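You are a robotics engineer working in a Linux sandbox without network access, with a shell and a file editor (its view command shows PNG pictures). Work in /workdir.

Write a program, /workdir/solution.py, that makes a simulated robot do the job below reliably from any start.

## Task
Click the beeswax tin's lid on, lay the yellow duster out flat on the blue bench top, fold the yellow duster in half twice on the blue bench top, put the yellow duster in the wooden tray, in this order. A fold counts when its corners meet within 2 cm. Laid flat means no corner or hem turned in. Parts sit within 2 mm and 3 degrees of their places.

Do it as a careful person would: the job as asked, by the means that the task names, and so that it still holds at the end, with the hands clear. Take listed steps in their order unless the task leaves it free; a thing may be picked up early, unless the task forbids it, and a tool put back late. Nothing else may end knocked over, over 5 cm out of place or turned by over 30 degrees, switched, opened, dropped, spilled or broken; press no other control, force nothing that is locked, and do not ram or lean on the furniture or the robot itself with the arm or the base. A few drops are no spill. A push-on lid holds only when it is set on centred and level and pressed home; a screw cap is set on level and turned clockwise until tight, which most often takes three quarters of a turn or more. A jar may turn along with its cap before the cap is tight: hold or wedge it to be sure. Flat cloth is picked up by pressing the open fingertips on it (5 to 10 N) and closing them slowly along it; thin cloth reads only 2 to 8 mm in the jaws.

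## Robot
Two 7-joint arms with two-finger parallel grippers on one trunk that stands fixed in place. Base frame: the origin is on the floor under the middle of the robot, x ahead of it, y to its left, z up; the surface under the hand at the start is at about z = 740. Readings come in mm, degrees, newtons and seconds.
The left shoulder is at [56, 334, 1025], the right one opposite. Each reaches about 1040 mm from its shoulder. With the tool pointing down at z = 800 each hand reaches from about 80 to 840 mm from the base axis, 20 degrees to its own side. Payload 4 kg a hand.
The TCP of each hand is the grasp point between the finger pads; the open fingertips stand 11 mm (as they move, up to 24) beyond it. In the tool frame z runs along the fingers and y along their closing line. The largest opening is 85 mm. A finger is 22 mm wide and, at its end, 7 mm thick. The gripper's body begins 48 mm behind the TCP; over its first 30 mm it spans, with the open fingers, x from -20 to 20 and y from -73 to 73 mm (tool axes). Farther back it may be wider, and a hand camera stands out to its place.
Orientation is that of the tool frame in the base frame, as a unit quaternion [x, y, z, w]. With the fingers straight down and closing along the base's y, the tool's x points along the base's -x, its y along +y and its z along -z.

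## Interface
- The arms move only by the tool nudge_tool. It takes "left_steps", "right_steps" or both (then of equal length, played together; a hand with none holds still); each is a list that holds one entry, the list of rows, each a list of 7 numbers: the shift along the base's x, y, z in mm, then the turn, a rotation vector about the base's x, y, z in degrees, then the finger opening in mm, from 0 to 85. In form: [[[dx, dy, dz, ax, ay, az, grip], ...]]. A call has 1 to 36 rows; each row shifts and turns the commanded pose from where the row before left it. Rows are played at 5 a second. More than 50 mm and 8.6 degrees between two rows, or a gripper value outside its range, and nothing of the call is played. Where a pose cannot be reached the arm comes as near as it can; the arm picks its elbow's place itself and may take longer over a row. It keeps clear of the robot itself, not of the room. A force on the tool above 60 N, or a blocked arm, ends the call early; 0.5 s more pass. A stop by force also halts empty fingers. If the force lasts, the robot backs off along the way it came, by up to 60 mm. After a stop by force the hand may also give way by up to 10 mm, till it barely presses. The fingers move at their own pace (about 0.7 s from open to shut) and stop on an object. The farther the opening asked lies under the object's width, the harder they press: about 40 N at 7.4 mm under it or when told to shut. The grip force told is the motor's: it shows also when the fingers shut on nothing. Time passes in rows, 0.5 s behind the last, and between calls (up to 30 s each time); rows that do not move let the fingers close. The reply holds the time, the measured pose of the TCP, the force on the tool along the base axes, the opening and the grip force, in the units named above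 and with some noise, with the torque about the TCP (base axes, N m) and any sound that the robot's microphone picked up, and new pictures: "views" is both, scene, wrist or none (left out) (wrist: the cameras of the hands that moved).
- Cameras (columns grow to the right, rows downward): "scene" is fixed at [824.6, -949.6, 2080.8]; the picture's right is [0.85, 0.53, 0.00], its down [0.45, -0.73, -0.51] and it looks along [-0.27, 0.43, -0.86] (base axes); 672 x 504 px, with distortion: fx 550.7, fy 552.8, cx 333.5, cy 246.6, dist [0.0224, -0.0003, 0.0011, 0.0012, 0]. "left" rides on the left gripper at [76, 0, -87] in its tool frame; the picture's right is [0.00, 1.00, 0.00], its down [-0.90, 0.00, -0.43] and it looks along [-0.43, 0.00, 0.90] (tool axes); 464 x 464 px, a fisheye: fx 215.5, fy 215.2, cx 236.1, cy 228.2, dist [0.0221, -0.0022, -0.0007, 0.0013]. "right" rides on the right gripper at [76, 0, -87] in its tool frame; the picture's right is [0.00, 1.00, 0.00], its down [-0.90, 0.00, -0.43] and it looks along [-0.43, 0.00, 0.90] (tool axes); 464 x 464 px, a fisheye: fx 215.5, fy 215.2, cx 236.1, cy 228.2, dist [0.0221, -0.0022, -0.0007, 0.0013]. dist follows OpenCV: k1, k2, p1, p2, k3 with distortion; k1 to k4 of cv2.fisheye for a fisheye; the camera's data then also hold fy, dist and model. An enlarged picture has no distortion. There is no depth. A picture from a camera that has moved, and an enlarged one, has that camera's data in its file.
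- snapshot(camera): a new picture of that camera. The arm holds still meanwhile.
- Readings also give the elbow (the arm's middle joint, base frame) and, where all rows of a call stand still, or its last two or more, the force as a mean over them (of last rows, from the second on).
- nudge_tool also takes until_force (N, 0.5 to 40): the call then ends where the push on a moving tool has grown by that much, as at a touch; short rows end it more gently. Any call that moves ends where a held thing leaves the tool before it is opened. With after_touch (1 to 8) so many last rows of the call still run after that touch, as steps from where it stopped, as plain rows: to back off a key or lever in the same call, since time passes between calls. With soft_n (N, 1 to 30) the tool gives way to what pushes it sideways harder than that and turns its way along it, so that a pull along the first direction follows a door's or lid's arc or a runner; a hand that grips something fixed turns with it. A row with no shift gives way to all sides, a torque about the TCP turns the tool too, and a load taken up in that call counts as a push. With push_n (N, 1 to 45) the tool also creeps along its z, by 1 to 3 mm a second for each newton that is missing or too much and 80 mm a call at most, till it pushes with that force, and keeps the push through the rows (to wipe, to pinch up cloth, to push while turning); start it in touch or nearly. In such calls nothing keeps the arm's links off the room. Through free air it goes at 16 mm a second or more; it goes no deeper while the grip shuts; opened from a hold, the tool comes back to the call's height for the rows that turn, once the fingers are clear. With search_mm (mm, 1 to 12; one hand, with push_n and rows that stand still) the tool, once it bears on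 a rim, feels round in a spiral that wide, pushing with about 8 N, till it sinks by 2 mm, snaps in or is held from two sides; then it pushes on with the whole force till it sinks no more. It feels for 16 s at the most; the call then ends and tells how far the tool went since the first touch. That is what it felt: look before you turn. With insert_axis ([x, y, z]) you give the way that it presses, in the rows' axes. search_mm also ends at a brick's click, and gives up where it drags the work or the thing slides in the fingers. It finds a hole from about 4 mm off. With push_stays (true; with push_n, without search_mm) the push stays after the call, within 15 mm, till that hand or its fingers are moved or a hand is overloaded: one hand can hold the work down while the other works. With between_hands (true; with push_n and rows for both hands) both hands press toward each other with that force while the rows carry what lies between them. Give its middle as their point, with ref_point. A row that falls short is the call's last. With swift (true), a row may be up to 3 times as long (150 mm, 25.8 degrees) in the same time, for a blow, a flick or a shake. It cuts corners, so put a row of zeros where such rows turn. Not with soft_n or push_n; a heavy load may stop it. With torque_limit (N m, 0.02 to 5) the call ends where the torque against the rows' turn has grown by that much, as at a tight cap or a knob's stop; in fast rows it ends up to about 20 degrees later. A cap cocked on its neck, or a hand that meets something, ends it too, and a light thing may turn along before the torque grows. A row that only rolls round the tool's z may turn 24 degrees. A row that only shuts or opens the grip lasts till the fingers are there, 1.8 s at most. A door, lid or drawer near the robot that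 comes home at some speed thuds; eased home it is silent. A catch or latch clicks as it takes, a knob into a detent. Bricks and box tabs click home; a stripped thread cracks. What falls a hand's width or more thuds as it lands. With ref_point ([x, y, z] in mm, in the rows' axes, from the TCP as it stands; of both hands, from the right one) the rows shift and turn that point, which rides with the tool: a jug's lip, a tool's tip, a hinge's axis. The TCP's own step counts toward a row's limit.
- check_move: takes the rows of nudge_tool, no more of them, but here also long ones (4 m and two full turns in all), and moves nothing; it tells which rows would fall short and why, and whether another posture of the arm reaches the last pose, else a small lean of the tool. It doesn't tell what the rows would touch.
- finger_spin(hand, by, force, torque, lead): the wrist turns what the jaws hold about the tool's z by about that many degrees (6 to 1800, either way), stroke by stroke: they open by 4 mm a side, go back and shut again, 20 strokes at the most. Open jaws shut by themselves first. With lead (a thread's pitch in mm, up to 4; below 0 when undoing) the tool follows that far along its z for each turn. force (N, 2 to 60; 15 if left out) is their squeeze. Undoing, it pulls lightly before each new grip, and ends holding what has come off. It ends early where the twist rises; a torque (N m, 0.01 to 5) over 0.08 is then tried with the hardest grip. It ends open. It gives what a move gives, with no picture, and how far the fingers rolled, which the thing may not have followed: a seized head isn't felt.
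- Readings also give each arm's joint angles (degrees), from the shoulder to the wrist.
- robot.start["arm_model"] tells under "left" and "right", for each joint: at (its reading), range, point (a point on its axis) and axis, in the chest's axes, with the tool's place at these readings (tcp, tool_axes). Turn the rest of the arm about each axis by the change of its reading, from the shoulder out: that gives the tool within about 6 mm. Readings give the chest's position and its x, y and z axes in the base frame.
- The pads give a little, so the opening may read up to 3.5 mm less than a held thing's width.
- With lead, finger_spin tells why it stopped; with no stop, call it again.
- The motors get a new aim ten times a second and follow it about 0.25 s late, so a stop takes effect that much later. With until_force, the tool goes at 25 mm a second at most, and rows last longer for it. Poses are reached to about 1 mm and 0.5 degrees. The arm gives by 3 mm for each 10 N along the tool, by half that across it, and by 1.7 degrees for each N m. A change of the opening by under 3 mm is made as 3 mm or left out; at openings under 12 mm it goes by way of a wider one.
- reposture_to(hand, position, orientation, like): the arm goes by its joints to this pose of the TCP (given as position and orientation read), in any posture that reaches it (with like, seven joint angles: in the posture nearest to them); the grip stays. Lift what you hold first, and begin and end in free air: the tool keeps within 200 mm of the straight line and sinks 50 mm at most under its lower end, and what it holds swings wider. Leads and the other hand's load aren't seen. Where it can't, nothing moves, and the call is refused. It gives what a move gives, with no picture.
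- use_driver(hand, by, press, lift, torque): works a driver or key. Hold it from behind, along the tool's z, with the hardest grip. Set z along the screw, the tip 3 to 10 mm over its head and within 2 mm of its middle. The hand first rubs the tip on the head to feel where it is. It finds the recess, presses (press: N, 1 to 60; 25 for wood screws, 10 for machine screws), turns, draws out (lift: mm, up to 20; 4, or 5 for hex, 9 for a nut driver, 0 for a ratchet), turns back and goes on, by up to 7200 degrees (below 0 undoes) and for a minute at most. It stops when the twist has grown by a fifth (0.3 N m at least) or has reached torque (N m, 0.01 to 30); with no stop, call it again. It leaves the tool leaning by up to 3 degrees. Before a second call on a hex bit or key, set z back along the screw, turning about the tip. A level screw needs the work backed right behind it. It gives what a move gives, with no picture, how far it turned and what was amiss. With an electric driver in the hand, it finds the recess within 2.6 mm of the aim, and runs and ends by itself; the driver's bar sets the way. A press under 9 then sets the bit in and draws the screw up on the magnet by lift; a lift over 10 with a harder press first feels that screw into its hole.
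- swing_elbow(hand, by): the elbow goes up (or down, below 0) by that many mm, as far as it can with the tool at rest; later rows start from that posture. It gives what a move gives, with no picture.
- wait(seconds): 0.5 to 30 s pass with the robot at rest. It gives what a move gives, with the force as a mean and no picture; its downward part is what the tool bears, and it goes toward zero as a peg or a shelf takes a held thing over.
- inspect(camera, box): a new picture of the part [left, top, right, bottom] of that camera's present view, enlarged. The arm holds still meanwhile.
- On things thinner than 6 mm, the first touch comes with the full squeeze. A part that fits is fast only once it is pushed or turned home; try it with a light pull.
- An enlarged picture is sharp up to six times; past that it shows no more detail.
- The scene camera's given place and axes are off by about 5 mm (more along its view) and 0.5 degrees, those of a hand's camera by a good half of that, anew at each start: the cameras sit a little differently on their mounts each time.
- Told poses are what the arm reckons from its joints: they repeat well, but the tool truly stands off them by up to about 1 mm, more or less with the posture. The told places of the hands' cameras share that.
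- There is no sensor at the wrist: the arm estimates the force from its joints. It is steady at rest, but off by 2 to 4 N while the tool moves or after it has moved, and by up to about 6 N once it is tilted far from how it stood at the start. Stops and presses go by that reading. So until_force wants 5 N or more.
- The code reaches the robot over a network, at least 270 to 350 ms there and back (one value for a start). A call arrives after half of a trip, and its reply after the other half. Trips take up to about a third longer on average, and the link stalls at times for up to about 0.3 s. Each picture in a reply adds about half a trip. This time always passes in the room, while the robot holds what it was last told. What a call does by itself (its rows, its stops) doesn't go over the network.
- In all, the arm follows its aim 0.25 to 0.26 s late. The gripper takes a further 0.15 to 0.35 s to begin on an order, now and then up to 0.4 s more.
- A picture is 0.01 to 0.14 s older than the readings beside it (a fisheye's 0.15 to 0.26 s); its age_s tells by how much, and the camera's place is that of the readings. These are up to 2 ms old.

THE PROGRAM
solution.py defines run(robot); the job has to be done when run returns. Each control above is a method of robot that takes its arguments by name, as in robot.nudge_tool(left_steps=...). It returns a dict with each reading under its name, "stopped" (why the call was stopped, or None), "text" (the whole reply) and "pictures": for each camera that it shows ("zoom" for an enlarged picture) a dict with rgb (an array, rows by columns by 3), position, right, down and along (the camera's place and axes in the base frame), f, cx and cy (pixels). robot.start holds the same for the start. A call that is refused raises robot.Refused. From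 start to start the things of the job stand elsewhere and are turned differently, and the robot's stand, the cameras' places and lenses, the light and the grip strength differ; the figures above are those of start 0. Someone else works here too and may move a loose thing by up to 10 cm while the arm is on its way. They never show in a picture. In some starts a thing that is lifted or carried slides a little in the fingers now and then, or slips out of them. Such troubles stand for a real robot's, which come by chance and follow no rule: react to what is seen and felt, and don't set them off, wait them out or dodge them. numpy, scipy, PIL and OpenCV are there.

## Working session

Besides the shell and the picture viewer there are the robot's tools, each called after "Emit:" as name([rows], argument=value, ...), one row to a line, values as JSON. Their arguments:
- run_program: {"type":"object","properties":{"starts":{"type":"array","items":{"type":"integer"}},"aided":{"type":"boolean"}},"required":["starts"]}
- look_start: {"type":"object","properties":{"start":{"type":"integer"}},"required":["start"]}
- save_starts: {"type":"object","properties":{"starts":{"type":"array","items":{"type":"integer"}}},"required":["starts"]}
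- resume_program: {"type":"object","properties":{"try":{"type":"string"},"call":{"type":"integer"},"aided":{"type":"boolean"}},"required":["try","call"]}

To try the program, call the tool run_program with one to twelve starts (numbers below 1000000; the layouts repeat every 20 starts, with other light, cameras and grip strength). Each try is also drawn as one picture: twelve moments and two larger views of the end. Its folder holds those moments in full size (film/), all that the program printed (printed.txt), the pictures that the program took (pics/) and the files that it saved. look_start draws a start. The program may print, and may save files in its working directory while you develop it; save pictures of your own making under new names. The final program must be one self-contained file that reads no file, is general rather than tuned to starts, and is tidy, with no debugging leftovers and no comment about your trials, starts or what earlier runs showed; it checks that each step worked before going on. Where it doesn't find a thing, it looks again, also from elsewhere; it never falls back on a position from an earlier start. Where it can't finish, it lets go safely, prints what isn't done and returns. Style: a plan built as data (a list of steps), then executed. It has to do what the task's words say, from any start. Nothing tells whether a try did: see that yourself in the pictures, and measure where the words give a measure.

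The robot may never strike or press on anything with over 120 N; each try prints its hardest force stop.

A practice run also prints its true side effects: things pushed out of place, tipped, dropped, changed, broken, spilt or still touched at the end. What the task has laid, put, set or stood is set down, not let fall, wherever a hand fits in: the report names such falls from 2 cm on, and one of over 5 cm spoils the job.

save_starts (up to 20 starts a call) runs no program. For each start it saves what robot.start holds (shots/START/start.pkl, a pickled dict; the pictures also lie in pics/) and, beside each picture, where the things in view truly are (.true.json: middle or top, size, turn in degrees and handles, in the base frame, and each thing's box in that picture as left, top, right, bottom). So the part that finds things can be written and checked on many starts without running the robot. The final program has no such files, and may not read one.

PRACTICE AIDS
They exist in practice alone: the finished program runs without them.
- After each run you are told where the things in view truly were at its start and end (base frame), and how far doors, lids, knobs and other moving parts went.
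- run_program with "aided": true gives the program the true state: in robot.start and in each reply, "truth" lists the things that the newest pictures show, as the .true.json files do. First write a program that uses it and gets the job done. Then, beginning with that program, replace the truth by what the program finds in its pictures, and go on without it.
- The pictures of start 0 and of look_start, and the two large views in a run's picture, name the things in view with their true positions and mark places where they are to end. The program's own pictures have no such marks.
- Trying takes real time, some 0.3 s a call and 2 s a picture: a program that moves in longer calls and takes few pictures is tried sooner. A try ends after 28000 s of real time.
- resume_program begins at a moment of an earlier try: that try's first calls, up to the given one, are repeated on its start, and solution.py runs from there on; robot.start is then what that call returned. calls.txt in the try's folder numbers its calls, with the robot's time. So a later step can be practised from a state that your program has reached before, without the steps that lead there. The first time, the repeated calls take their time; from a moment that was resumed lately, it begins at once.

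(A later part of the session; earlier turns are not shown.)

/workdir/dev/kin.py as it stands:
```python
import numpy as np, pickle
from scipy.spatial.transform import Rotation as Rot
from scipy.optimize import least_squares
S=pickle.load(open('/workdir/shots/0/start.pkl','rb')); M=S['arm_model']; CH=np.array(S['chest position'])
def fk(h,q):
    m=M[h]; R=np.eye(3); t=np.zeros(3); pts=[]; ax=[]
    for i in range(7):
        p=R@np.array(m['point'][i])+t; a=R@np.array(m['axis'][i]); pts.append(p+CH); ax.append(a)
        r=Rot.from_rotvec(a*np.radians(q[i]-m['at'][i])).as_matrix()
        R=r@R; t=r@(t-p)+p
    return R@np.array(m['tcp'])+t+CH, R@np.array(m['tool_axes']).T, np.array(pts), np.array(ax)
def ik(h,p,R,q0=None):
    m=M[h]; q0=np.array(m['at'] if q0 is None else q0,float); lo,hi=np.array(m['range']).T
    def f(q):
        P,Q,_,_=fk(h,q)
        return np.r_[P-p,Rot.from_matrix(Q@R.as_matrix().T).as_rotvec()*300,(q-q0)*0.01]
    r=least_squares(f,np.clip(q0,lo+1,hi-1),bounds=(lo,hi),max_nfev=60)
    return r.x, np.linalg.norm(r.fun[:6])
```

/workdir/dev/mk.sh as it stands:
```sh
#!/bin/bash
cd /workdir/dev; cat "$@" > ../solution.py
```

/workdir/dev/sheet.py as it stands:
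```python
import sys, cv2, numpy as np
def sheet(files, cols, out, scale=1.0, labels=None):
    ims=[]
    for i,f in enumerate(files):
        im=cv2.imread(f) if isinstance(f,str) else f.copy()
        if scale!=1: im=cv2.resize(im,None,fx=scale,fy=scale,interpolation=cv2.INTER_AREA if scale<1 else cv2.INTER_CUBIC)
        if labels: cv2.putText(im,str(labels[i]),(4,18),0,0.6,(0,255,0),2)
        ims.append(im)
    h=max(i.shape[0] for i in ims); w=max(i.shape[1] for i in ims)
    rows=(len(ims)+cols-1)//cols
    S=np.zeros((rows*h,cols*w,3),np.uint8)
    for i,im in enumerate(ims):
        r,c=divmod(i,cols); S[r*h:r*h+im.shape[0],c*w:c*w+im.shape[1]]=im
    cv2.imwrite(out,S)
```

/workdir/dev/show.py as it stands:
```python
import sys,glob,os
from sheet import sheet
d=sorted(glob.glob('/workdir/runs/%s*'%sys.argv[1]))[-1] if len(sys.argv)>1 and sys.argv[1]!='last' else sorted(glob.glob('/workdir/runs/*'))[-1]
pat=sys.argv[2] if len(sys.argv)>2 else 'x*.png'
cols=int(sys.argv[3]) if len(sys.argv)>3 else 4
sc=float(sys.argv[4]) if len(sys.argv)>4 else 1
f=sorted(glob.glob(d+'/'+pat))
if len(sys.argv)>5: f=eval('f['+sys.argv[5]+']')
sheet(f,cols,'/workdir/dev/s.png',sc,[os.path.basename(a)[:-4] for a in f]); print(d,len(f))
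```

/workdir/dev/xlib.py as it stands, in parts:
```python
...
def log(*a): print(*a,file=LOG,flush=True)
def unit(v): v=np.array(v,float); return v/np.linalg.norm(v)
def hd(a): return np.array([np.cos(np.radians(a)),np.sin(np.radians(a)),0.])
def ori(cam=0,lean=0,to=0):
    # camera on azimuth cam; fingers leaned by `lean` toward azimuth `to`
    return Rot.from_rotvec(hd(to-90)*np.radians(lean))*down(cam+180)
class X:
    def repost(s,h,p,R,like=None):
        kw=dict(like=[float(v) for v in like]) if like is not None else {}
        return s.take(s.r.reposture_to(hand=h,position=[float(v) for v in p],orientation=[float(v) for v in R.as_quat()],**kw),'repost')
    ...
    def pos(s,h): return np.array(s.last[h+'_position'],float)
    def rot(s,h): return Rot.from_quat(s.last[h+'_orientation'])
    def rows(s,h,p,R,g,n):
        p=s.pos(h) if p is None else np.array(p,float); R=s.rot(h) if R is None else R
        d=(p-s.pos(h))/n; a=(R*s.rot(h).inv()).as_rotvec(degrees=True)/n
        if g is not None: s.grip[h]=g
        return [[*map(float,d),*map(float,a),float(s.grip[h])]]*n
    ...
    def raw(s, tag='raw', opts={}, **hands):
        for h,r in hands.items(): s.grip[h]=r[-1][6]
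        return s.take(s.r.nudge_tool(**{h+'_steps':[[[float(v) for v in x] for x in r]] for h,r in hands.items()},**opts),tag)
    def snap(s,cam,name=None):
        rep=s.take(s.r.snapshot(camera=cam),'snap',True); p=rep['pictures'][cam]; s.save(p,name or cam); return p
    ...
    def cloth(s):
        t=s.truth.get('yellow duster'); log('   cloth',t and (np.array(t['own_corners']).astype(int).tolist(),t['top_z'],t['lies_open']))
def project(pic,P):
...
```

```bash
cd /workdir/dev; cat > multi.py <<'E'
import sys,glob,os
from sheet import sheet
# multi.py RUN cols scale pat1 pat2 ...
ds=sorted(glob.glob('/workdir/runs/%s_start*'%sys.argv[1]),key=lambda d:int(d.split('start')[-1]))
f=[];l=[]
for d in ds:
    for pat in sys.argv[4:]:
        for a in sorted(glob.glob(d+'/'+pat)): f.append(a); l.append(d.split('start')[-1]+':'+os.path.basename(a)[:-4])
sheet(f,int(sys.argv[2]),'/workdir/dev/s.png',float(sys.argv[3]),l); print(len(f))
E
python3 multi.py 005 6 0.7 'x01*.png' 'x03*.png' 'x05*.png'; cut -c1-260 ../runs/005_start1/log.txt; for i in 0 2 3 4 5 6 7; do head -1 ../runs/005_start$i/log.txt | cut -c1-30;  tail -2 ../runs/005_start$i/log.txt | cut -c1-140; done
```

```text
24
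[start] t=0.0 real=8293 l:[452.2, 491.3, 1077.3] F[0.0, 0.0, 0.0] g85.1/0.1 r:[376.0, 15.0, 1068.2] F[0.0, 0.0, 0.0] g85.1/0.0 [  21   23   66   84  -21   86 -136] [ 48  22   1  75   0  83 133]
[repost] t=12.6 real=8311 l:[450.0, 380.2, 1020.0] F[-0.1, -0.2, 0.2] g85.1/0.1 r:[376.0, 15.0, 1068.2] F[0.6, 0.3, 1.0] g85.1/0.0 [-56  14 -32 106 -25  62  97] [ 48  22   1  75   0  83 133]
[repost] t=21.9 real=8325 l:[450.0, 380.2, 1019.9] F[-0.3, -0.4, 0.4] g85.1/0.0 r:[393.2, -65.0, 899.7] F[0.9, -0.3, 1.0] g85.1/0.0 [-56  14 -32 106 -25  62  97] [ 49  25  14 104  -8  52 -31]
[go] t=23.3 real=8327 l:[449.9, 380.2, 1020.0] F[-0.4, -0.5, 0.3] g85.1/0.0 r:[392.0, -65.7, 849.7] F[0.3, -1.0, 1.0] g45.1/0.1 [-56  14 -32 106 -25  62  97] [ 48  30  13 107  -9  44 -30]
[go] t=24.7 real=8331 l:[450.0, 380.2, 1020.0] F[-0.2, -0.3, 0.3] g85.1/0.1 r:[393.7, -64.8, 786.7] F[1.3, -0.7, 1.5] g45.1/0.0 [-56  14 -32 106 -25  62  97] [ 45  37  10 110 -12  34 -27]
[raw] t=33.8 real=8374 l:[450.0, 380.2, 1019.9] F[-0.3, -0.7, 0.2] g85.1/0.1 r:[393.8, -64.7, 787.2] F[1.5, -0.6, 1.4] g1.6/42.7 [-56  14 -32 106 -25  62  97] [ 45  37  10 110 -12  34 -27]
   cloth ([[470, -41, 741], [548, -124, 746], [394, -64, 770], [358, -17, 741]], 788.0, 0.22)
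[go] t=35.8 real=8390 l:[449.9, 380.2, 1019.9] F[-0.9, -0.5, 0.6] g85.1/0.1 r:[392.2, -64.8, 1000.1] F[1.4, -1.5, -0.7] g1.6/42.5 [-56  14 -32 106 -25  62  97] [ 49  18  14  93  -5  69 -34]
[go] t=38.6 real=8411 l:[497.1, 129.6, 1000.5] F[0.2, 0.0, 1.5] g85.1/0.0 r:[589.3, -70.0, 1260.6] F[-0.3, 0.4, -0.3] g1.6/42.5 [-48  34 -57 124 -73  28 134] [40 11 14 68  2 61 -7]
[] t=40.5 real=8420 l:[497.3, 129.8, 1000.5] F[0.3, 0.0, 1.5] g85.1/0.1 r:[588.9, -70.0, 1260.4] F[-0.3, 0.4, -0.3] g1.6/43.1 [-48  34 -57 124 -73  28 134] [40 11 14 68  2 61 -7]
   cloth ([[566, -10, 789], [582, -83, 928], [600, -66, 1248], [570, -39, 941]], 1253.0, 0.1)
[go] t=44.6 real=8451 l:[498.0, 229.8, 1039.9] F[0.2, -0.4, 1.0] g85.1/0.0 r:[797.7, -70.3, 1200.9] F[-0.1, 1.4, 0.4] g1.6/42.7 [-23  14 -25  99 -20  59  73] [ 22  43  12  28 -12  69   4]
[go] t=48.6 real=8481 l:[607.7, 49.6, 949.8] F[0.0, -0.3, 0.1] g85.1/0.0 r:[397.9, -70.4, 799.2] F[0.5, 0.5, -0.3] g1.6/42.2 [  8  35 -18  83  -6  44  43] [ 47  36  14 109 -14  37 -24]
   cloth ([[785, -23, 741], [633, -92, 741], [400, -70, 783], [620, -59, 741]], 783.0, 0.36)
[start] t=0.0 real=8292 l:[450
[go] t=43.0 real=8518 l:[508.4, -1.0, 949.8] F[0.6, -0.3, -0.4] g85.3/0.1 r:[297.3, -119.5, 800.7] F[-0.3, 0.0, -0.2] g2.8/40.0 [  9  29 -31
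   cloth ([[537, -85, 741], [521, -185, 741], [296, -120, 784], [396, -70, 741]], 794.0, 0.34)
[start] t=0.0 real=8293 l:[468
[go] t=57.7 real=8556 l:[658.0, -0.3, 951.1] F[1.1, 0.4, 1.2] g85.3/0.0 r:[448.2, -118.9, 800.1] F[-0.8, 2.5, 1.6] g3.2/7.7 [ 17  42 -10  68
   cloth ([[748, -171, 741], [689, -180, 742], [438, -119, 775], [537, -72, 741]], 798.0, 0.32)
[start] t=0.0 real=8342 l:[410
[go] t=48.7 real=8564 l:[557.4, 49.8, 949.4] F[0.6, 0.3, 0.4] g85.1/0.1 r:[346.7, -70.0, 799.9] F[0.7, -1.9, 1.4] g2.8/25.9 [  5  31 -25  93
   cloth ([[649, -46, 741], [625, -173, 741], [346, -70, 771], [469, -3, 758]], 814.0, 0.31)
[start] t=0.0 real=8342 l:[446
[go] t=54.7 real=8581 l:[507.5, -0.1, 949.9] F[0.2, -1.1, 0.1] g85.1/0.0 r:[299.5, -120.4, 799.5] F[0.1, 0.2, -0.6] g3.6/3.5 [  7  29 -32  9
   cloth ([[575, -73, 741], [563, -186, 756], [294, -121, 796], [402, -52, 741]], 796.0, 0.34)
[start] t=0.0 real=8290 l:[492
[go] t=53.6 real=8554 l:[607.5, 99.0, 949.4] F[-0.1, -1.2, 0.6] g85.3/0.0 r:[397.7, -20.2, 799.9] F[1.6, 0.2, -0.4] g2.7/15.4 [  0  34 -22  
   cloth ([[661, 83, 745], [640, -87, 741], [387, -19, 771], [508, -7, 741]], 799.0, 0.37)
[start] t=0.0 real=8294 l:[411
[go] t=53.0 real=8518 l:[658.9, 49.0, 950.9] F[-0.4, 1.1, -0.7] g85.3/0.2 r:[447.6, -71.3, 799.3] F[0.7, 0.3, -0.1] g3.2/9.6 [ 10  41 -15  7
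   cloth ([[733, -139, 741], [679, -127, 742], [435, -71, 790], [545, -38, 743]], 793.0, 0.27)
[start] t=0.0 real=8292 l:[500
[go] t=57.9 real=8530 l:[609.1, 50.2, 950.5] F[-1.4, -0.6, 0.8] g85.2/0.1 r:[398.3, -70.2, 799.2] F[0.7, -0.9, -0.3] g1.2/6.7 [  7  36 -19  
   cloth ([[740, -95, 741], [730, -41, 772], [401, -70, 776], [721, -109, 786]], 787.0, 0.27)
```

View /workdir/dev/s.png

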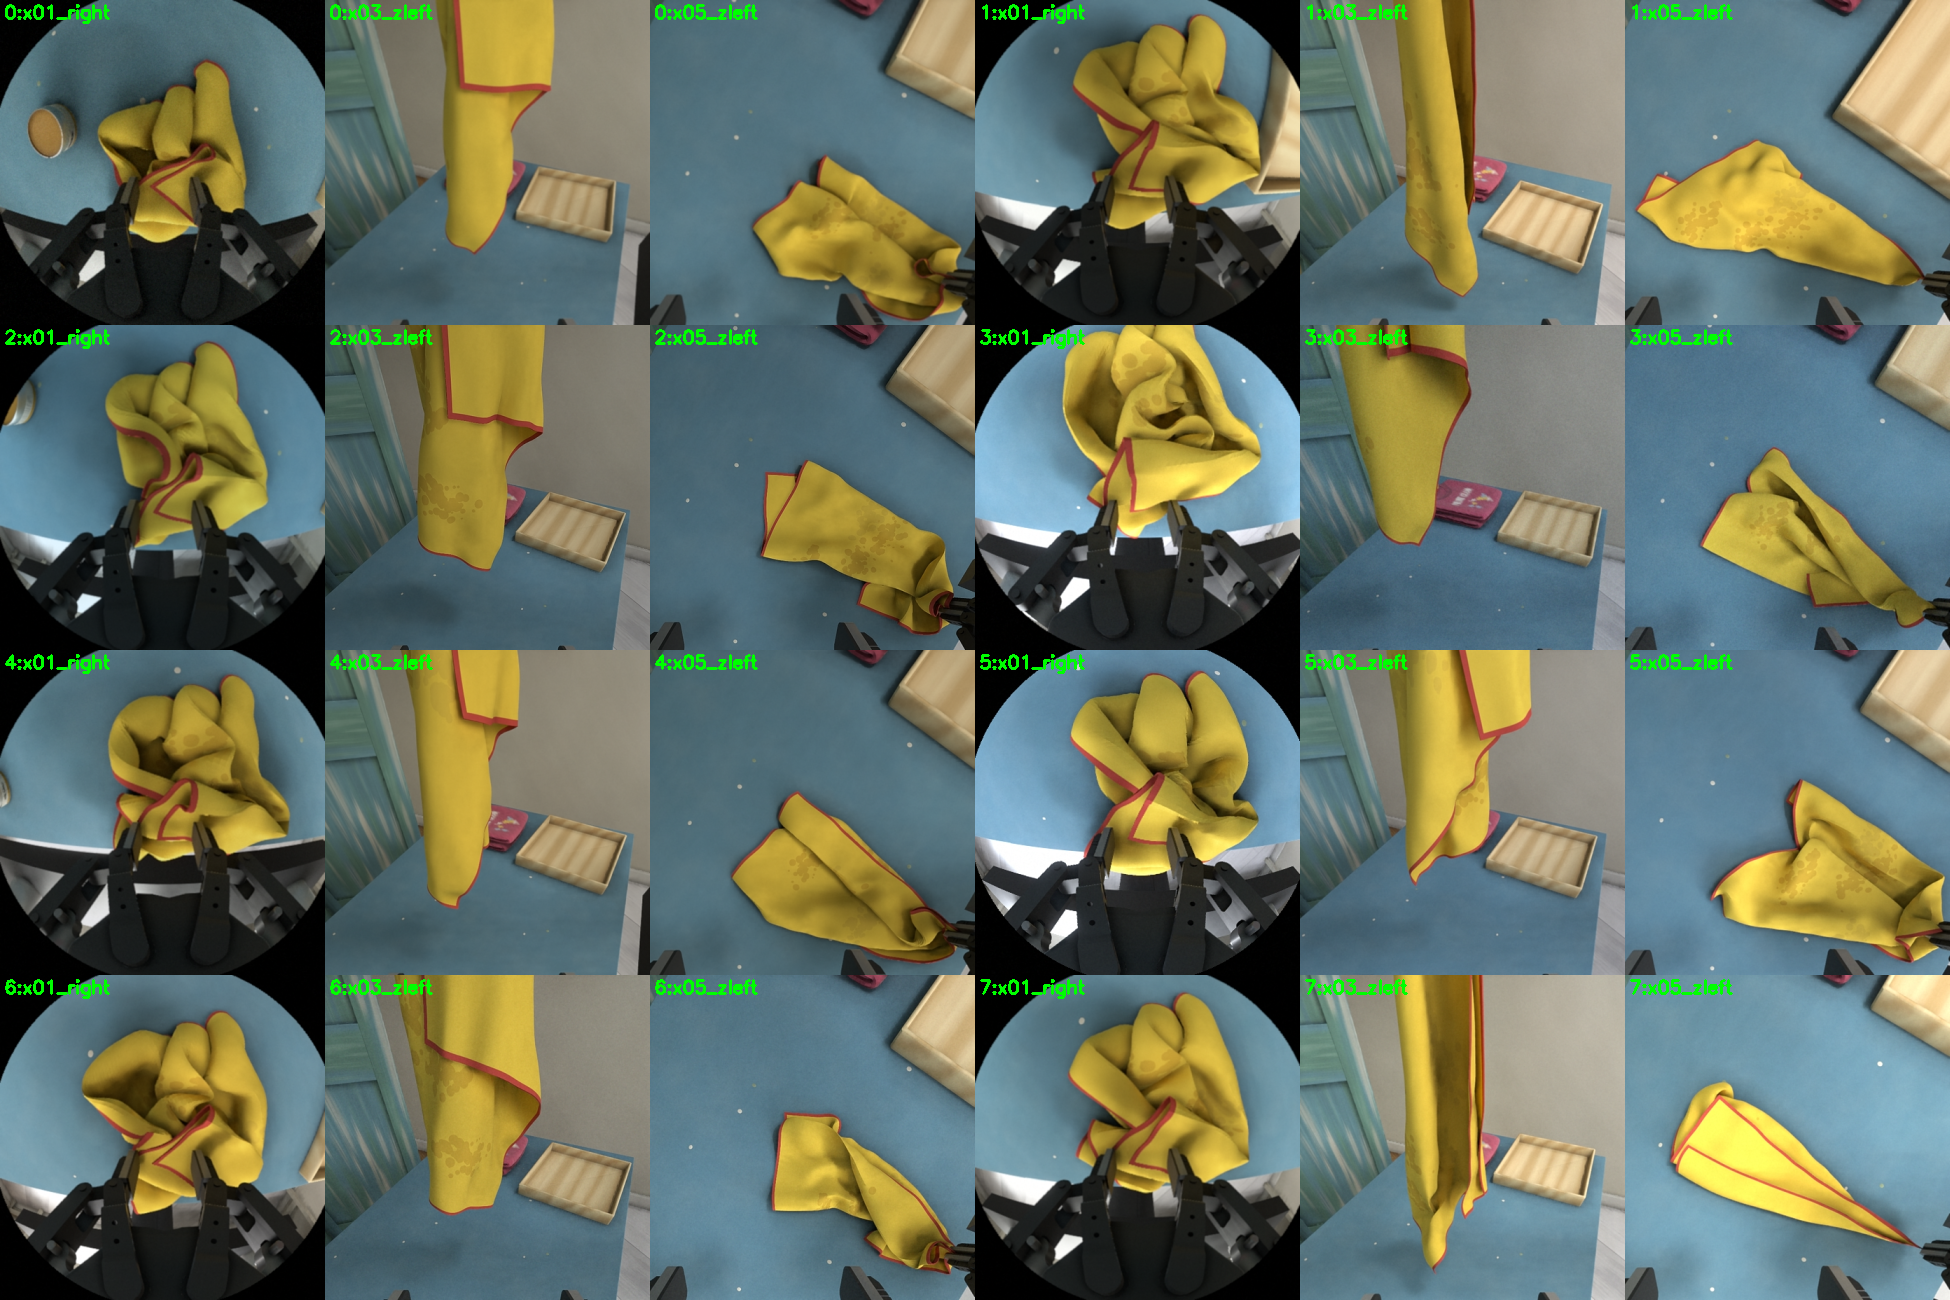

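```bash
cd /workdir/dev; for i in 2 4 7; do grep -v cloth ../runs/005_start$i/log.txt | sed -E 's/ l:.* r:/ r:/' | cut -c1-110 | tail -8; done; grep -h '^\[' ../runs/004_start3/printed.txt | sed -E 's/ l:.* r:/ r:/' | cut -c1-110 | head -6
```

```text
[go] t=25.1 real=8332 r:[475.9, -49.6, 795.4] F[-1.9, 0.7, 1.9] g45.2/0.0 [-55  14 -30 106 -26  62  98] [ 39  
[raw] t=41.7 real=8429 r:[476.0, -50.0, 796.4] F[-1.8, 0.8, 1.9] g3.5/8.3 [-55  14 -30 106 -26  62  98] [ 39  
[go] t=43.9 real=8451 r:[475.9, -50.0, 1000.6] F[-1.9, 0.1, -0.1] g3.5/7.9 [-55  14 -30 106 -26  62  98] [ 39 
[go] t=47.0 real=8472 r:[638.7, -119.2, 1259.7] F[1.1, -0.2, 2.2] g3.5/8.2 [-39  41 -60 115 -66  17 123] [25 1
[] t=48.9 real=8481 r:[638.5, -119.4, 1258.7] F[0.0, 0.9, 0.4] g3.5/7.8 [-39  41 -60 115 -66  17 123] [25 15  
[go] t=53.3 real=8515 r:[838.3, -121.2, 1202.2] F[-1.3, 0.7, -0.9] g3.5/7.4 [ -8  20 -16  90 -18  59  66] [ 13
     > right hand out of reach, approached as far as the arm can: row 6 (row 6: joint 4 at its end (1 is at th
[go] t=57.7 real=8556 r:[448.2, -118.9, 800.1] F[-0.8, 2.5, 1.6] g3.2/7.7 [ 17  42 -10  68  -9  50  41] [ 34  
[go] t=24.9 real=8374 r:[278.5, -27.4, 849.8] F[1.5, -0.4, -0.7] g45.1/0.1 [-56  14 -32 105 -25  62  97] [ 61 
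[go] t=26.4 real=8378 r:[277.1, -27.1, 788.4] F[0.9, 0.3, -1.3] g45.1/0.1 [-56  14 -32 105 -25  62  97] [ 59  
[raw] t=39.1 real=8452 r:[277.7, -26.8, 788.2] F[0.8, -1.1, -0.6] g3.9/4.0 [-56  14 -32 105 -25  62  97] [ 59 
[go] t=41.1 real=8475 r:[278.5, -26.7, 1001.3] F[-0.5, 0.9, -2.6] g3.6/3.5 [-56  14 -32 105 -25  62  97] [ 61 
[go] t=44.1 real=8504 r:[488.6, -120.6, 1259.4] F[2.3, 0.0, -3.1] g3.6/3.6 [ -41   20  -52  141 -105   35  157
[] t=45.9 real=8515 r:[488.1, -120.6, 1258.8] F[-0.2, 1.5, -2.5] g3.6/4.2 [ -41   20  -52  141 -105   35  157]
[go] t=50.0 real=8557 r:[697.4, -120.2, 1200.8] F[1.1, 1.5, -1.9] g3.6/4.0 [-40   1 -46 113 -25  56  72] [ 33 
[go] t=54.7 real=8581 r:[299.5, -120.4, 799.5] F[0.1, 0.2, -0.6] g3.6/3.5 [  7  29 -32  98   7  35  22] [ 55  
[go] t=24.4 real=8329 r:[396.8, -38.9, 849.3] F[-1.4, -0.5, -0.5] g45.3/0.1 [-56  14 -32 106 -26  62  98] [ 49
[go] t=26.0 real=8333 r:[397.0, -39.2, 791.6] F[-0.2, -1.0, -0.1] g45.3/0.1 [-56  14 -32 106 -26  62  98] [ 48
[raw] t=42.8 real=8414 r:[397.2, -38.6, 792.3] F[-0.3, -1.0, -0.4] g2.1/7.4 [-56  14 -32 106 -26  62  98] [ 48
[go] t=45.0 real=8431 r:[396.8, -39.5, 1000.4] F[-0.1, 0.3, -2.9] g1.5/7.5 [-56  14 -32 106 -26  62  98] [ 50 
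[go] t=47.9 real=8450 r:[588.3, -70.5, 1259.6] F[-0.9, 0.4, -1.2] g1.5/6.9 [-48  34 -57 124 -72  27 133] [40 1
[] t=49.7 real=8458 r:[588.1, -70.2, 1259.1] F[-0.7, 0.5, -1.3] g1.5/6.9 [-48  34 -57 124 -72  27 133] [40 11 
[go] t=53.8 real=8487 r:[797.7, -70.3, 1201.9] F[-0.7, 0.8, -0.9] g1.5/6.7 [-23  14 -26  98 -19  59  72] [ 23 
[go] t=57.9 real=8530 r:[398.3, -70.2, 799.2] F[0.7, -0.9, -0.3] g1.2/6.7 [  7  36 -19  83  -7  44  43] [ 48  
[start] t=0.0 real=8040 r:[376.2, 2.6, 1064.3] F[0.0, 0.0, 0.0] g85.1/0.0 
[go] t=2.8 real=8045 r:[342.8, -4.5, 885.3] F[0.3, 0.2, 1.6] g34.7/0.0 
[go] t=4.4 real=8048 r:[336.8, -6.6, 796.7] F[0.2, -0.4, 1.0] g34.7/0.0 
[raw] t=6.7 real=8058 r:[336.8, -6.6, 797.2] F[0.2, -0.3, 0.7] g2.1/26.2 
[go] t=8.8 real=8071 r:[336.6, -6.0, 1000.5] F[0.3, -1.7, 0.3] g2.1/25.8 
[go] t=10.0 real=8076 r:[359.2, -12.9, 1027.8] F[-1.0, -0.9, 2.6] g2.1/26.3 
```

```bash
cd /workdir/dev
cat > xl2.py <<'E'
SH={'left':np.array([60,330,1025.]),'right':np.array([60,-330,1025.])}
TOP=740.
def az(v): return np.degrees(np.arctan2(v[1],v[0]))
def wrap(a): return (a+180)%360-180
def nat(h,p): return az(np.array(p)[:2]-SH[h][:2])
def auto(h,p,cam,reach=695,minlean=0):
    p=np.array(p,float); to=nat(h,p); lean=max(minlean,(p[2]-1030)/5)
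    while lean<80 and np.linalg.norm(p-310*(np.sin(np.radians(lean))*hd(to)-[0,0,np.cos(np.radians(lean))])-SH[h])>reach: lean+=1
    return ori(cam,lean,to)
def ortho(pic,x0,x1,y0,y1,res=1.,z=TOP):
    xs=np.arange(x1,x0,-res); ys=np.arange(y1,y0,-res); Xg,Yg=np.meshgrid(xs,ys,indexing='ij')
    uv=project(pic,np.c_[Xg.ravel(),Yg.ravel(),np.full(Xg.size,z)]).reshape(*Xg.shape,2).astype(np.float32)
    return cv2.remap(pic['rgb'],uv[...,0],uv[...,1],cv2.INTER_LINEAR),Xg,Yg
def clothmask(im):
    h=cv2.cvtColor(cv2.GaussianBlur(im,(0,0),1),cv2.COLOR_RGB2HSV).astype(int)
    m=((h[...,0]<36)|(h[...,0]>176))&(h[...,1]>140)&(h[...,2]>50)
    n,lab,st,_=cv2.connectedComponentsWithStats(cv2.morphologyEx(m.astype(np.uint8),cv2.MORPH_OPEN,np.ones((3,3))))
    y=(h[...,0]>19)&(h[...,0]<36)
    k=1+np.argmax([((lab==i)&y).sum() for i in range(1,n)]); return lab==k
class Y(X):
    cam={'left':0.,'right':0.}
    def path(s,tag='path',speed=200,opts={},turn=16,**hands):
        # hands: list of (pos, cam, grip[, R]) waypoints, equal length
        K=len(next(iter(hands.values()))); rows={h:[] for h in hands}
        cur={h:(s.pos(h),s.cam[h],s.rot(h)) for h in hands}
        sp=speed if np.iterable(speed) else [speed]*K
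        for k in range(K):
            n=1; tg={}
            for h,w in hands.items():
                p=cur[h][0] if w[k][0] is None else np.array(w[k][0],float); c=cur[h][1] if w[k][1] is None else w[k][1]
                R=w[k][3] if len(w[k])>3 else auto(h,p,c); tg[h]=(p,c,R)
                tilt=np.degrees(np.arccos(np.clip(R.apply([0,0,1])@cur[h][2].apply([0,0,1]),-1,1)))
                n=max(n,np.linalg.norm(p-cur[h][0])/(sp[k]/5),np.hypot(c-cur[h][1],tilt)/turn,tilt/7)
            n=int(np.ceil(n))
            for h in hands:
                (p0,c0,R0),(p1,c1,R1)=cur[h],tg[h]
                if hands[h][k][2] is not None: s.grip[h]=hands[h][k][2]
                l0=(R0*ori(c0).inv()).as_rotvec(); l1=(R1*ori(c1).inv()).as_rotvec(); prev=R0
                for i in range(1,n+1):
                    R=Rot.from_rotvec(l0+(l1-l0)*i/n)*ori(c0+(c1-c0)*i/n)
                    rows[h].append([*((p1-p0)/n),*(R*prev.inv()).as_rotvec(degrees=True),s.grip[h]]); prev=R
                cur[h]=tg[h]; s.cam[h]=c1
        N=len(rows[h]); o=dict(opts)
        if max(np.linalg.norm(r[3:6]) for h in rows for r in rows[h])>8.4 or max(np.linalg.norm(r[:3]) for h in rows for r in rows[h])>49: o['swift']=True
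        for i in range(0,N,36): rep=s.raw(tag,o,**{h:r[i:i+36] for h,r in rows.items()})
        return rep
    def camfor(s,h,p,inward):
        n=nat(h,p); a=wrap(az(inward)+90-n)
        if abs(a)>90: a=wrap(a+180)
        return n+a
    def pinch(s,variant=0,opening=36,inset=14,clear=60,**hands):
        w={}
        for h,(tip,inward) in hands.items():
            c=np.r_[np.array(tip)[:2]+inset*unit(inward[:2]),TOP+23]; cam=s.camfor(h,c,inward)
            w[h]=[(c+[0,0,clear],cam,opening),(c+[0,0,5],cam,opening)]
        s.path('over',[240,120],**w)
        s.shut(variant,opening,*hands)
    def shut(s,variant,opening,*hands,f=7):
        Z=[0,0,0,0,0,0]
        if variant==0: rows=[Z+[opening]]*4+[Z+[0]]
        if variant==1: rows=[Z+[opening]]*4+[Z+[opening*k/4] for k in (3,2,1,0)]
        if variant==2: rows=[Z+[opening]]*4+[Z+[0]]*6
        if variant==3:
            s.raw('press',dict(push_n=f),**{h:[Z+[opening]]*4 for h in hands})
            return s.raw('shut',{},**{h:[Z+[0]] for h in hands})
        s.raw('shut%d'%variant,dict(push_n=f),**{h:rows for h in hands})
    def corners(s): return np.array(s.truth['yellow duster']['own_corners'])
    def look(s,h,at,name,height=260,also={}):
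        cam=np.clip(s.cam[h],nat(h,at)-30,nat(h,at)+30)
        p=np.r_[np.array(at)[:2]-hd(cam)[:2]*30,TOP+height]
        s.path('look',240,**{h:[(p,cam,85,auto(h,p,cam,minlean=20))]},**also)
        pic=s.snap(h,name); s.cloth(); return pic
E
cat > e4.py <<'E'
def run(robot):
    x=Y(robot); b=np.array(x.truth['blue bench top']['top']); V=int(os.getcwd().split('start')[-1])%4
    B=lambda u,v,z: b+[u,v,z]
    x.repost('left',[450,380,1020],ori(0),[0,20,0,90,0,70,0]); x.repost('right',[420,-200,1020],ori(0),[20,25,0,90,0,70,-20])
    pic=x.look('right',x.truth['yellow duster']['centre'],'heap')
    im,Xg,Yg=ortho(pic,b[0]-330,b[0]+100,b[1]-250,b[1]+250,2,TOP+15); m=clothmask(im); pts=np.c_[Xg[m],Yg[m]]
    tip=pts[np.argmin(pts[:,1])]; near=pts[np.linalg.norm(pts-tip,axis=1)<40]
    x.pinch(V,44,16,right=(tip,near.mean(0)-tip)); x.cloth()
    p=x.pos('right'); d=hd(70)
    T=B(0,0,0)+d*150; T[0]=min(T[0],720)
    c=x.cam['right']
    x.path('kite',[200,200,200,160],right=[(p+[0,0,200],c,0),(np.r_[T[:2]-d[:2]*100,1230],c,0),(T+[0,0,500],c,0),(T-d*520+[0,0,110],c,0)])
    pic=x.look('left',T-d*150,'kite')
    C=x.corners(); i=np.argmax(np.linalg.norm(C-x.pos('right'),axis=1)); L=np.linalg.norm(C[i]-x.pos('right')+[0,0,23]); log('L',L)
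    x.pinch(V,left=(C[i],x.pos('right')-C[i])); x.cloth()
    L-=25; y0=b[1]-40; x1=min(b[0]+120,780); x0=x1-340
    pl,pr=x.pos('left'),x.pos('right')
    W=lambda X_,z:dict(left=([X_,y0+L/2,z],None,0),right=([X_,y0-L/2,z],None,0))
    ws=[dict(left=(pl+[0,0,100],None,0),right=(pr+[0,0,40],None,0)),W(x0+60,1130),W(x0,1120),W(x1,800)]
    x.path('stretch',[200,200,200,160],left=[w['left'] for w in ws],right=[w['right'] for w in ws])
    x.path('down',100,right=[(x.pos('right')-[0,0,30],None,0)])
    x.raw('open',{},right=[[0,0,0,0,0,0,40]])
    x.path('up',200,right=[(x.pos('right')+[-20,0,80],None,40)])
    pic=x.look('right',[x1-150,y0,TOP],'tri')
    C=x.corners(); j=min(((i+1)%4,(i+3)%4),key=lambda k:C[k][0]); toC=unit((C[i]-C[j])[:2]); other=unit((C[(2*j-i)%4]-C[j])[:2])
    side=np.sign(toC[0]*other[1]-toC[1]*other[0]); inward=hd(az(toC)+45*side)
    x.pinch(V,right=(C[j],inward)); x.cloth()
    L=300; y0=b[1]-90; x1=b[0]-290+45; x0=x1+400
    pl,pr=x.pos('left'),x.pos('right')
    ws=[dict(left=(pl+[-10,-10,100],None,0),right=(pr+[0,0,100],None,0)),W(x0-120,1140),W(x0,1120),W(x1,770)]
    x.path('lay',[200,200,200,160],left=[w['left'] for w in ws],right=[w['right'] for w in ws])
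    x.snap('scene','laid'); x.cloth()
    x.raw('open',{},right=[[0,0,0,0,0,0,45]],left=[[0,0,0,0,0,0,45]])
    x.path('up',200,right=[(x.pos('right')+[0,0,100],None,45)],left=[(x.pos('left')+[0,0,100],None,45)])
    pic=x.look('right',[x1+150,y0,TOP],'flat',also=dict(left=[([450,380,1020],0,85)]))
E
./mk.sh xlib.py xl2.py e4.py
```

```text
(no output)
```

Emit:
run_program(starts=[0,1,2,3,4,5,6,7], aided=true)

```text
start 0: the program ran to its end; ended at 80 s after 26 calls; force stops 0; side effects: none; picture: runs/006_start0/film.png
truly, at the start (base frame, mm): beeswax tin middle [400.0, 65.0, 754.0], turned -149.0 degrees; beeswax lid middle [342.0, 334.0, 745.0], turned -174.0 degrees; yellow duster middle [342.0, -72.0, 762.0], its own corners [[388.0, -55.0, 741.0], [457.0, -100.0, 750.0], [348.0, -43.0, 794.0], [301.0, -14.0, 741.0]], 21% lying open; blue bench top top [528.0, -60.0, 740.0], turned -90.0 degrees; duster tray top [391.0, -471.0, 745.0], turned -87.0 degrees; pink t-shirt middle [698.0, 376.0, 776.0], its own corners (two of the hem, then the upper outer ends) [[628.0, 373.0, 746.0], [689.0, 374.0, 746.0], [728.0, 279.0, 745.0], [641.0, 456.0, 749.0]], the middle of its top edge [783.0, 377.0, 747.0], 19% lying open; wash basket middle [693.0, 370.0, 777.0], turned -90.0 degrees
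truly, at the end (base frame, mm): beeswax tin middle [400.0, 65.0, 754.0], turned -149.0 degrees; beeswax lid middle [342.0, 334.0, 745.0], turned -174.0 degrees; yellow duster middle [351.0, -166.0, 749.0], its own corners [[295.0, -10.0, 741.0], [263.0, -307.0, 741.0], [557.0, -220.0, 741.0], [293.0, -28.0, 755.0]], 49% lying open; blue bench top top [528.0, -60.0, 740.0], turned -90.0 degrees; duster tray top [391.0, -471.0, 745.0], turned -87.0 degrees; pink t-shirt middle [698.0, 376.0, 776.0], its own corners (two of the hem, then the upper outer ends) [[628.0, 373.0, 746.0], [689.0, 374.0, 746.0], [728.0, 279.0, 745.0], [641.0, 456.0, 749.0]], the middle of its top edge [783.0, 377.0, 747.0], 19% lying open; wash basket middle [693.0, 370.0, 777.0], turned -90.0 degrees; wooden tray middle [391.0, -471.0, 755.0], turned -87.0 degrees

start 1: the program ran to its end; ended at 101 s after 26 calls; force stops 0; side effects: none; picture: runs/006_start1/film.png
truly, at the start (base frame, mm): beeswax tin middle [406.0, 381.0, 754.0], turned -22.0 degrees; beeswax lid middle [425.0, 507.0, 745.0], turned -43.0 degrees; yellow duster middle [431.0, -94.0, 761.0], its own corners [[470.0, -41.0, 741.0], [548.0, -124.0, 747.0], [393.0, -53.0, 784.0], [352.0, -20.0, 741.0]], 22% lying open; blue bench top top [628.0, -10.0, 740.0], turned -90.0 degrees; duster tray top [483.0, -326.0, 745.0], turned -95.0 degrees
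truly, at the end (base frame, mm): beeswax tin middle [406.0, 381.0, 754.0], turned -22.0 degrees; beeswax lid middle [425.0, 507.0, 745.0], turned -43.0 degrees; yellow duster middle [553.0, 45.0, 752.0], its own corners [[609.0, 14.0, 741.0], [754.0, 102.0, 748.0], [584.0, 89.0, 761.0], [374.0, 50.0, 741.0]], 44% lying open; blue bench top top [628.0, -10.0, 740.0], turned -90.0 degrees; duster tray top [469.0, -304.0, 745.0], turned -88.0 degrees; wooden tray middle [469.0, -304.0, 755.0], turned -88.0 degrees; pink t-shirt middle [798.0, 425.0, 776.0], its own corners (two of the hem, then the upper outer ends) [[728.0, 423.0, 746.0], [789.0, 424.0, 746.0], [828.0, 329.0, 745.0], [741.0, 506.0, 749.0]], the middle of its top edge [883.0, 427.0, 747.0], 19% lying open; wash basket middle [793.0, 420.0, 777.0], turned -90.0 degrees

start 2: the program ran to its end; ended at 85 s after 26 calls; force stops 0; side effects: none; picture: runs/006_start2/film.png
truly, at the start (base frame, mm): beeswax tin middle [595.0, 121.0, 754.0], turned 83.0 degrees; beeswax lid middle [478.0, 414.0, 745.0], turned -96.0 degrees; yellow duster middle [505.0, -71.0, 763.0], its own corners [[553.0, -32.0, 741.0], [623.0, -86.0, 752.0], [476.0, -38.0, 794.0], [430.0, 15.0, 741.0]], 21% lying open; blue bench top top [678.0, -60.0, 740.0], turned -90.0 degrees; duster tray top [531.0, -470.0, 745.0], turned -96.0 degrees
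truly, at the end (base frame, mm): beeswax tin middle [595.0, 121.0, 754.0], turned 83.0 degrees; beeswax lid middle [478.0, 414.0, 745.0], turned -96.0 degrees; yellow duster middle [516.0, -292.0, 753.0], its own corners [[661.0, -246.0, 741.0], [637.0, -277.0, 741.0], [431.0, -220.0, 741.0], [550.0, -264.0, 764.0]], 27% lying open; blue bench top top [678.0, -60.0, 740.0], turned -90.0 degrees; duster tray top [531.0, -470.0, 745.0], turned -96.0 degrees; wooden tray middle [531.0, -470.0, 755.0], turned -96.0 degrees

start 3: the program ran to its end; ended at 80 s after 29 calls; force stops 0; side effects: none; picture: runs/006_start3/film.png
truly, at the start (base frame, mm): beeswax tin middle [380.0, 350.0, 754.0], turned -36.0 degrees; beeswax lid middle [357.0, 452.0, 745.0], turned -20.0 degrees; yellow duster middle [407.0, -17.0, 760.0], its own corners [[459.0, 17.0, 741.0], [531.0, -26.0, 748.0], [340.0, 8.0, 783.0], [308.0, 40.0, 741.0]], 22% lying open; blue bench top top [578.0, -10.0, 740.0], turned -90.0 degrees; duster tray top [427.0, -437.0, 745.0], turned -91.0 degrees
truly, at the end (base frame, mm): beeswax tin middle [380.0, 350.0, 754.0], turned -36.0 degrees; beeswax lid middle [357.0, 452.0, 745.0], turned -20.0 degrees; yellow duster middle [621.0, -238.0, 759.0], its own corners [[709.0, -249.0, 741.0], [583.0, -245.0, 741.0], [660.0, -312.0, 742.0], [696.0, -325.0, 782.0]], 24% lying open; blue bench top top [578.0, -10.0, 740.0], turned -90.0 degrees; duster tray top [427.0, -437.0, 745.0], turned -91.0 degrees; pink t-shirt middle [748.0, 425.0, 776.0], its own corners (two of the hem, then the upper outer ends) [[678.0, 423.0, 746.0], [739.0, 424.0, 746.0], [778.0, 329.0, 745.0], [691.0, 506.0, 749.0]], the middle of its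 top edge [833.0, 427.0, 747.0], 19% lying open; wash basket middle [743.0, 420.0, 777.0], turned -90.0 degrees; wooden tray middle [427.0, -437.0, 755.0], turned -91.0 degrees

start 4: the program ran to its end; ended at 65 s after 26 calls; force stops 0; side effects: none; picture: runs/006_start4/film.png
truly, at the start (base frame, mm): beeswax tin middle [323.0, 221.0, 754.0], turned -9.0 degrees; beeswax lid middle [322.0, 316.0, 745.0], turned -171.0 degrees; yellow duster middle [310.0, -59.0, 762.0], its own corners [[353.0, -1.0, 741.0], [420.0, -91.0, 743.0], [278.0, -15.0, 786.0], [219.0, 17.0, 756.0]], 21% lying open; blue bench top top [528.0, -60.0, 740.0], turned -90.0 degrees; duster tray top [388.0, -473.0, 745.0], turned -96.0 degrees; pink t-shirt middle [698.0, 375.0, 776.0], its own corners (two of the hem, then the upper outer ends) [[628.0, 373.0, 746.0], [689.0, 374.0, 746.0], [728.0, 279.0, 745.0], [641.0, 456.0, 749.0]], the middle of its top edge [783.0, 377.0, 747.0], 19% lying open; wash basket middle [693.0, 370.0, 777.0], turned -90.0 degrees
truly, at the end (base frame, mm): beeswax tin middle [323.0, 221.0, 754.0], turned -9.0 degrees; beeswax lid middle [322.0, 316.0, 745.0], turned -171.0 degrees; yellow duster middle [414.0, -325.0, 758.0], its own corners [[489.0, -164.0, 741.0], [502.0, -388.0, 755.0], [359.0, -328.0, 783.0], [398.0, -180.0, 741.0]], 36% lying open; blue bench top top [528.0, -60.0, 740.0], turned -90.0 degrees; duster tray top [388.0, -473.0, 745.0], turned -96.0 degrees; pink t-shirt middle [698.0, 375.0, 776.0], its own corners (two of the hem, then the upper outer ends) [[628.0, 373.0, 746.0], [689.0, 374.0, 746.0], [728.0, 279.0, 745.0], [641.0, 456.0, 749.0]], the middle of its top edge [783.0, 377.0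, 747.0], 19% lying open; wash basket middle [693.0, 370.0, 777.0], turned -90.0 degrees; wooden tray middle [388.0, -473.0, 755.0], turned -96.0 degrees

start 5: the program ran to its end; ended at 79 s after 26 calls; force stops 0; side effects: none; picture: runs/006_start5/film.png
truly, at the start (base frame, mm): beeswax tin middle [448.0, 374.0, 754.0], turned 67.0 degrees; beeswax lid middle [430.0, 583.0, 745.0], turned 178.0 degrees; yellow duster middle [398.0, -13.0, 760.0], its own corners [[438.0, 36.0, 741.0], [511.0, -43.0, 741.0], [371.0, 24.0, 782.0], [320.0, 69.0, 710.0]], 22% lying open; blue bench top top [628.0, 40.0, 740.0], turned -90.0 degrees; duster tray top [489.0, -358.0, 745.0], turned -94.0 degrees; pink t-shirt middle [798.0, 476.0, 776.0], its own corners (two of the hem, then the upper outer ends) [[728.0, 473.0, 746.0], [789.0, 474.0, 746.0], [828.0, 379.0, 745.0], [741.0, 556.0, 749.0]], the middle of its top edge [883.0, 477.0, 747.0], 19% lying open; wash basket middle [793.0, 470.0, 777.0], turned -90.0 degrees
truly, at the end (base frame, mm): beeswax tin middle [448.0, 374.0, 754.0], turned 67.0 degrees; beeswax lid middle [430.0, 583.0, 745.0], turned 178.0 degrees; yellow duster middle [509.0, -214.0, 758.0], its own corners [[506.0, -155.0, 741.0], [593.0, -226.0, 741.0], [524.0, -258.0, 777.0], [555.0, -110.0, 741.0]], 28% lying open; blue bench top top [628.0, 40.0, 740.0], turned -90.0 degrees; duster tray top [489.0, -358.0, 745.0], turned -94.0 degrees; wooden tray middle [489.0, -358.0, 755.0], turned -94.0 degrees; pink t-shirt middle [798.0, 476.0, 776.0], its own corners (two of the hem, then the upper outer ends) [[728.0, 473.0, 746.0], [789.0, 474.0, 746.0], [828.0, 379.0, 745.0], [741.0, 556.0, 749.0]], the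 middle of its top edge [883.0, 477.0, 747.0], 19% lying open; wash basket middle [793.0, 470.0, 777.0], turned -90.0 degrees

start 6: the program ran to its end; ended at 79 s after 26 calls; force stops 0; side effects: none; picture: runs/006_start6/film.png
truly, at the start (base frame, mm): beeswax tin middle [473.0, 363.0, 754.0], turned -121.0 degrees; beeswax lid middle [441.0, 494.0, 745.0], turned 70.0 degrees; yellow duster middle [495.0, -76.0, 761.0], its own corners [[550.0, -58.0, 741.0], [607.0, -109.0, 741.0], [477.0, -41.0, 789.0], [414.0, 11.0, 741.0]], 23% lying open; blue bench top top [678.0, -10.0, 740.0], turned -90.0 degrees; duster tray top [523.0, -404.0, 745.0], turned -95.0 degrees
truly, at the end (base frame, mm): beeswax tin middle [473.0, 363.0, 754.0], turned -121.0 degrees; beeswax lid middle [441.0, 494.0, 745.0], turned 70.0 degrees; yellow duster middle [571.0, -232.0, 756.0], its own corners [[618.0, -225.0, 776.0], [570.0, -258.0, 765.0], [710.0, -290.0, 741.0], [717.0, -160.0, 741.0]], 28% lying open; blue bench top top [678.0, -10.0, 740.0], turned -90.0 degrees; duster tray top [519.0, -419.0, 745.0], turned -96.0 degrees; wooden tray middle [519.0, -419.0, 755.0], turned -96.0 degrees

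start 7: the program ran to its end; ended at 90 s after 29 calls; force stops 0; side effects: none; picture: runs/006_start7/film.png
truly, at the start (base frame, mm): beeswax tin middle [493.0, 283.0, 754.0], turned -9.0 degrees; beeswax lid middle [410.0, 443.0, 745.0], turned 58.0 degrees; yellow duster middle [425.0, -65.0, 759.0], its own corners [[462.0, -10.0, 741.0], [544.0, -85.0, 741.0], [397.0, -27.0, 789.0], [397.0, 20.0, 741.0]], 22% lying open; blue bench top top [628.0, -10.0, 740.0], turned -90.0 degrees; duster tray top [491.0, -460.0, 745.0], turned -91.0 degrees; pink t-shirt middle [798.0, 425.0, 776.0], its own corners (two of the hem, then the upper outer ends) [[728.0, 423.0, 746.0], [789.0, 424.0, 746.0], [828.0, 329.0, 745.0], [741.0, 506.0, 749.0]], the middle of its top edge [883.0, 427.0, 747.0], 19% lying open; wash basket middle [793.0, 420.0, 777.0], turned -90.0 degrees
truly, at the end (base frame, mm): beeswax tin middle [493.0, 283.0, 754.0], turned -9.0 degrees; beeswax lid middle [410.0, 443.0, 745.0], turned 58.0 degrees; yellow duster middle [578.0, -145.0, 743.0], its own corners [[539.0, 8.0, 751.0], [751.0, 5.0, 744.0], [719.0, -326.0, 741.0], [412.0, -291.0, 756.0]], 88% lying open; blue bench top top [628.0, -10.0, 740.0], turned -90.0 degrees; duster tray top [491.0, -460.0, 745.0], turned -91.0 degrees; wooden tray middle [491.0, -460.0, 755.0], turned -91.0 degrees; pink t-shirt middle [798.0, 425.0, 776.0], its own corners (two of the hem, then the upper outer ends) [[728.0, 423.0, 746.0], [789.0, 424.0, 746.0], [828.0, 329.0, 745.0], [741.0, 506.0, 749.0]], the middle of its top edge [883.0, 427.0, 747.0], 19% lying open; wash basket middle [793.0, 420.0, 777.0], turned -90.0 degrees
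```

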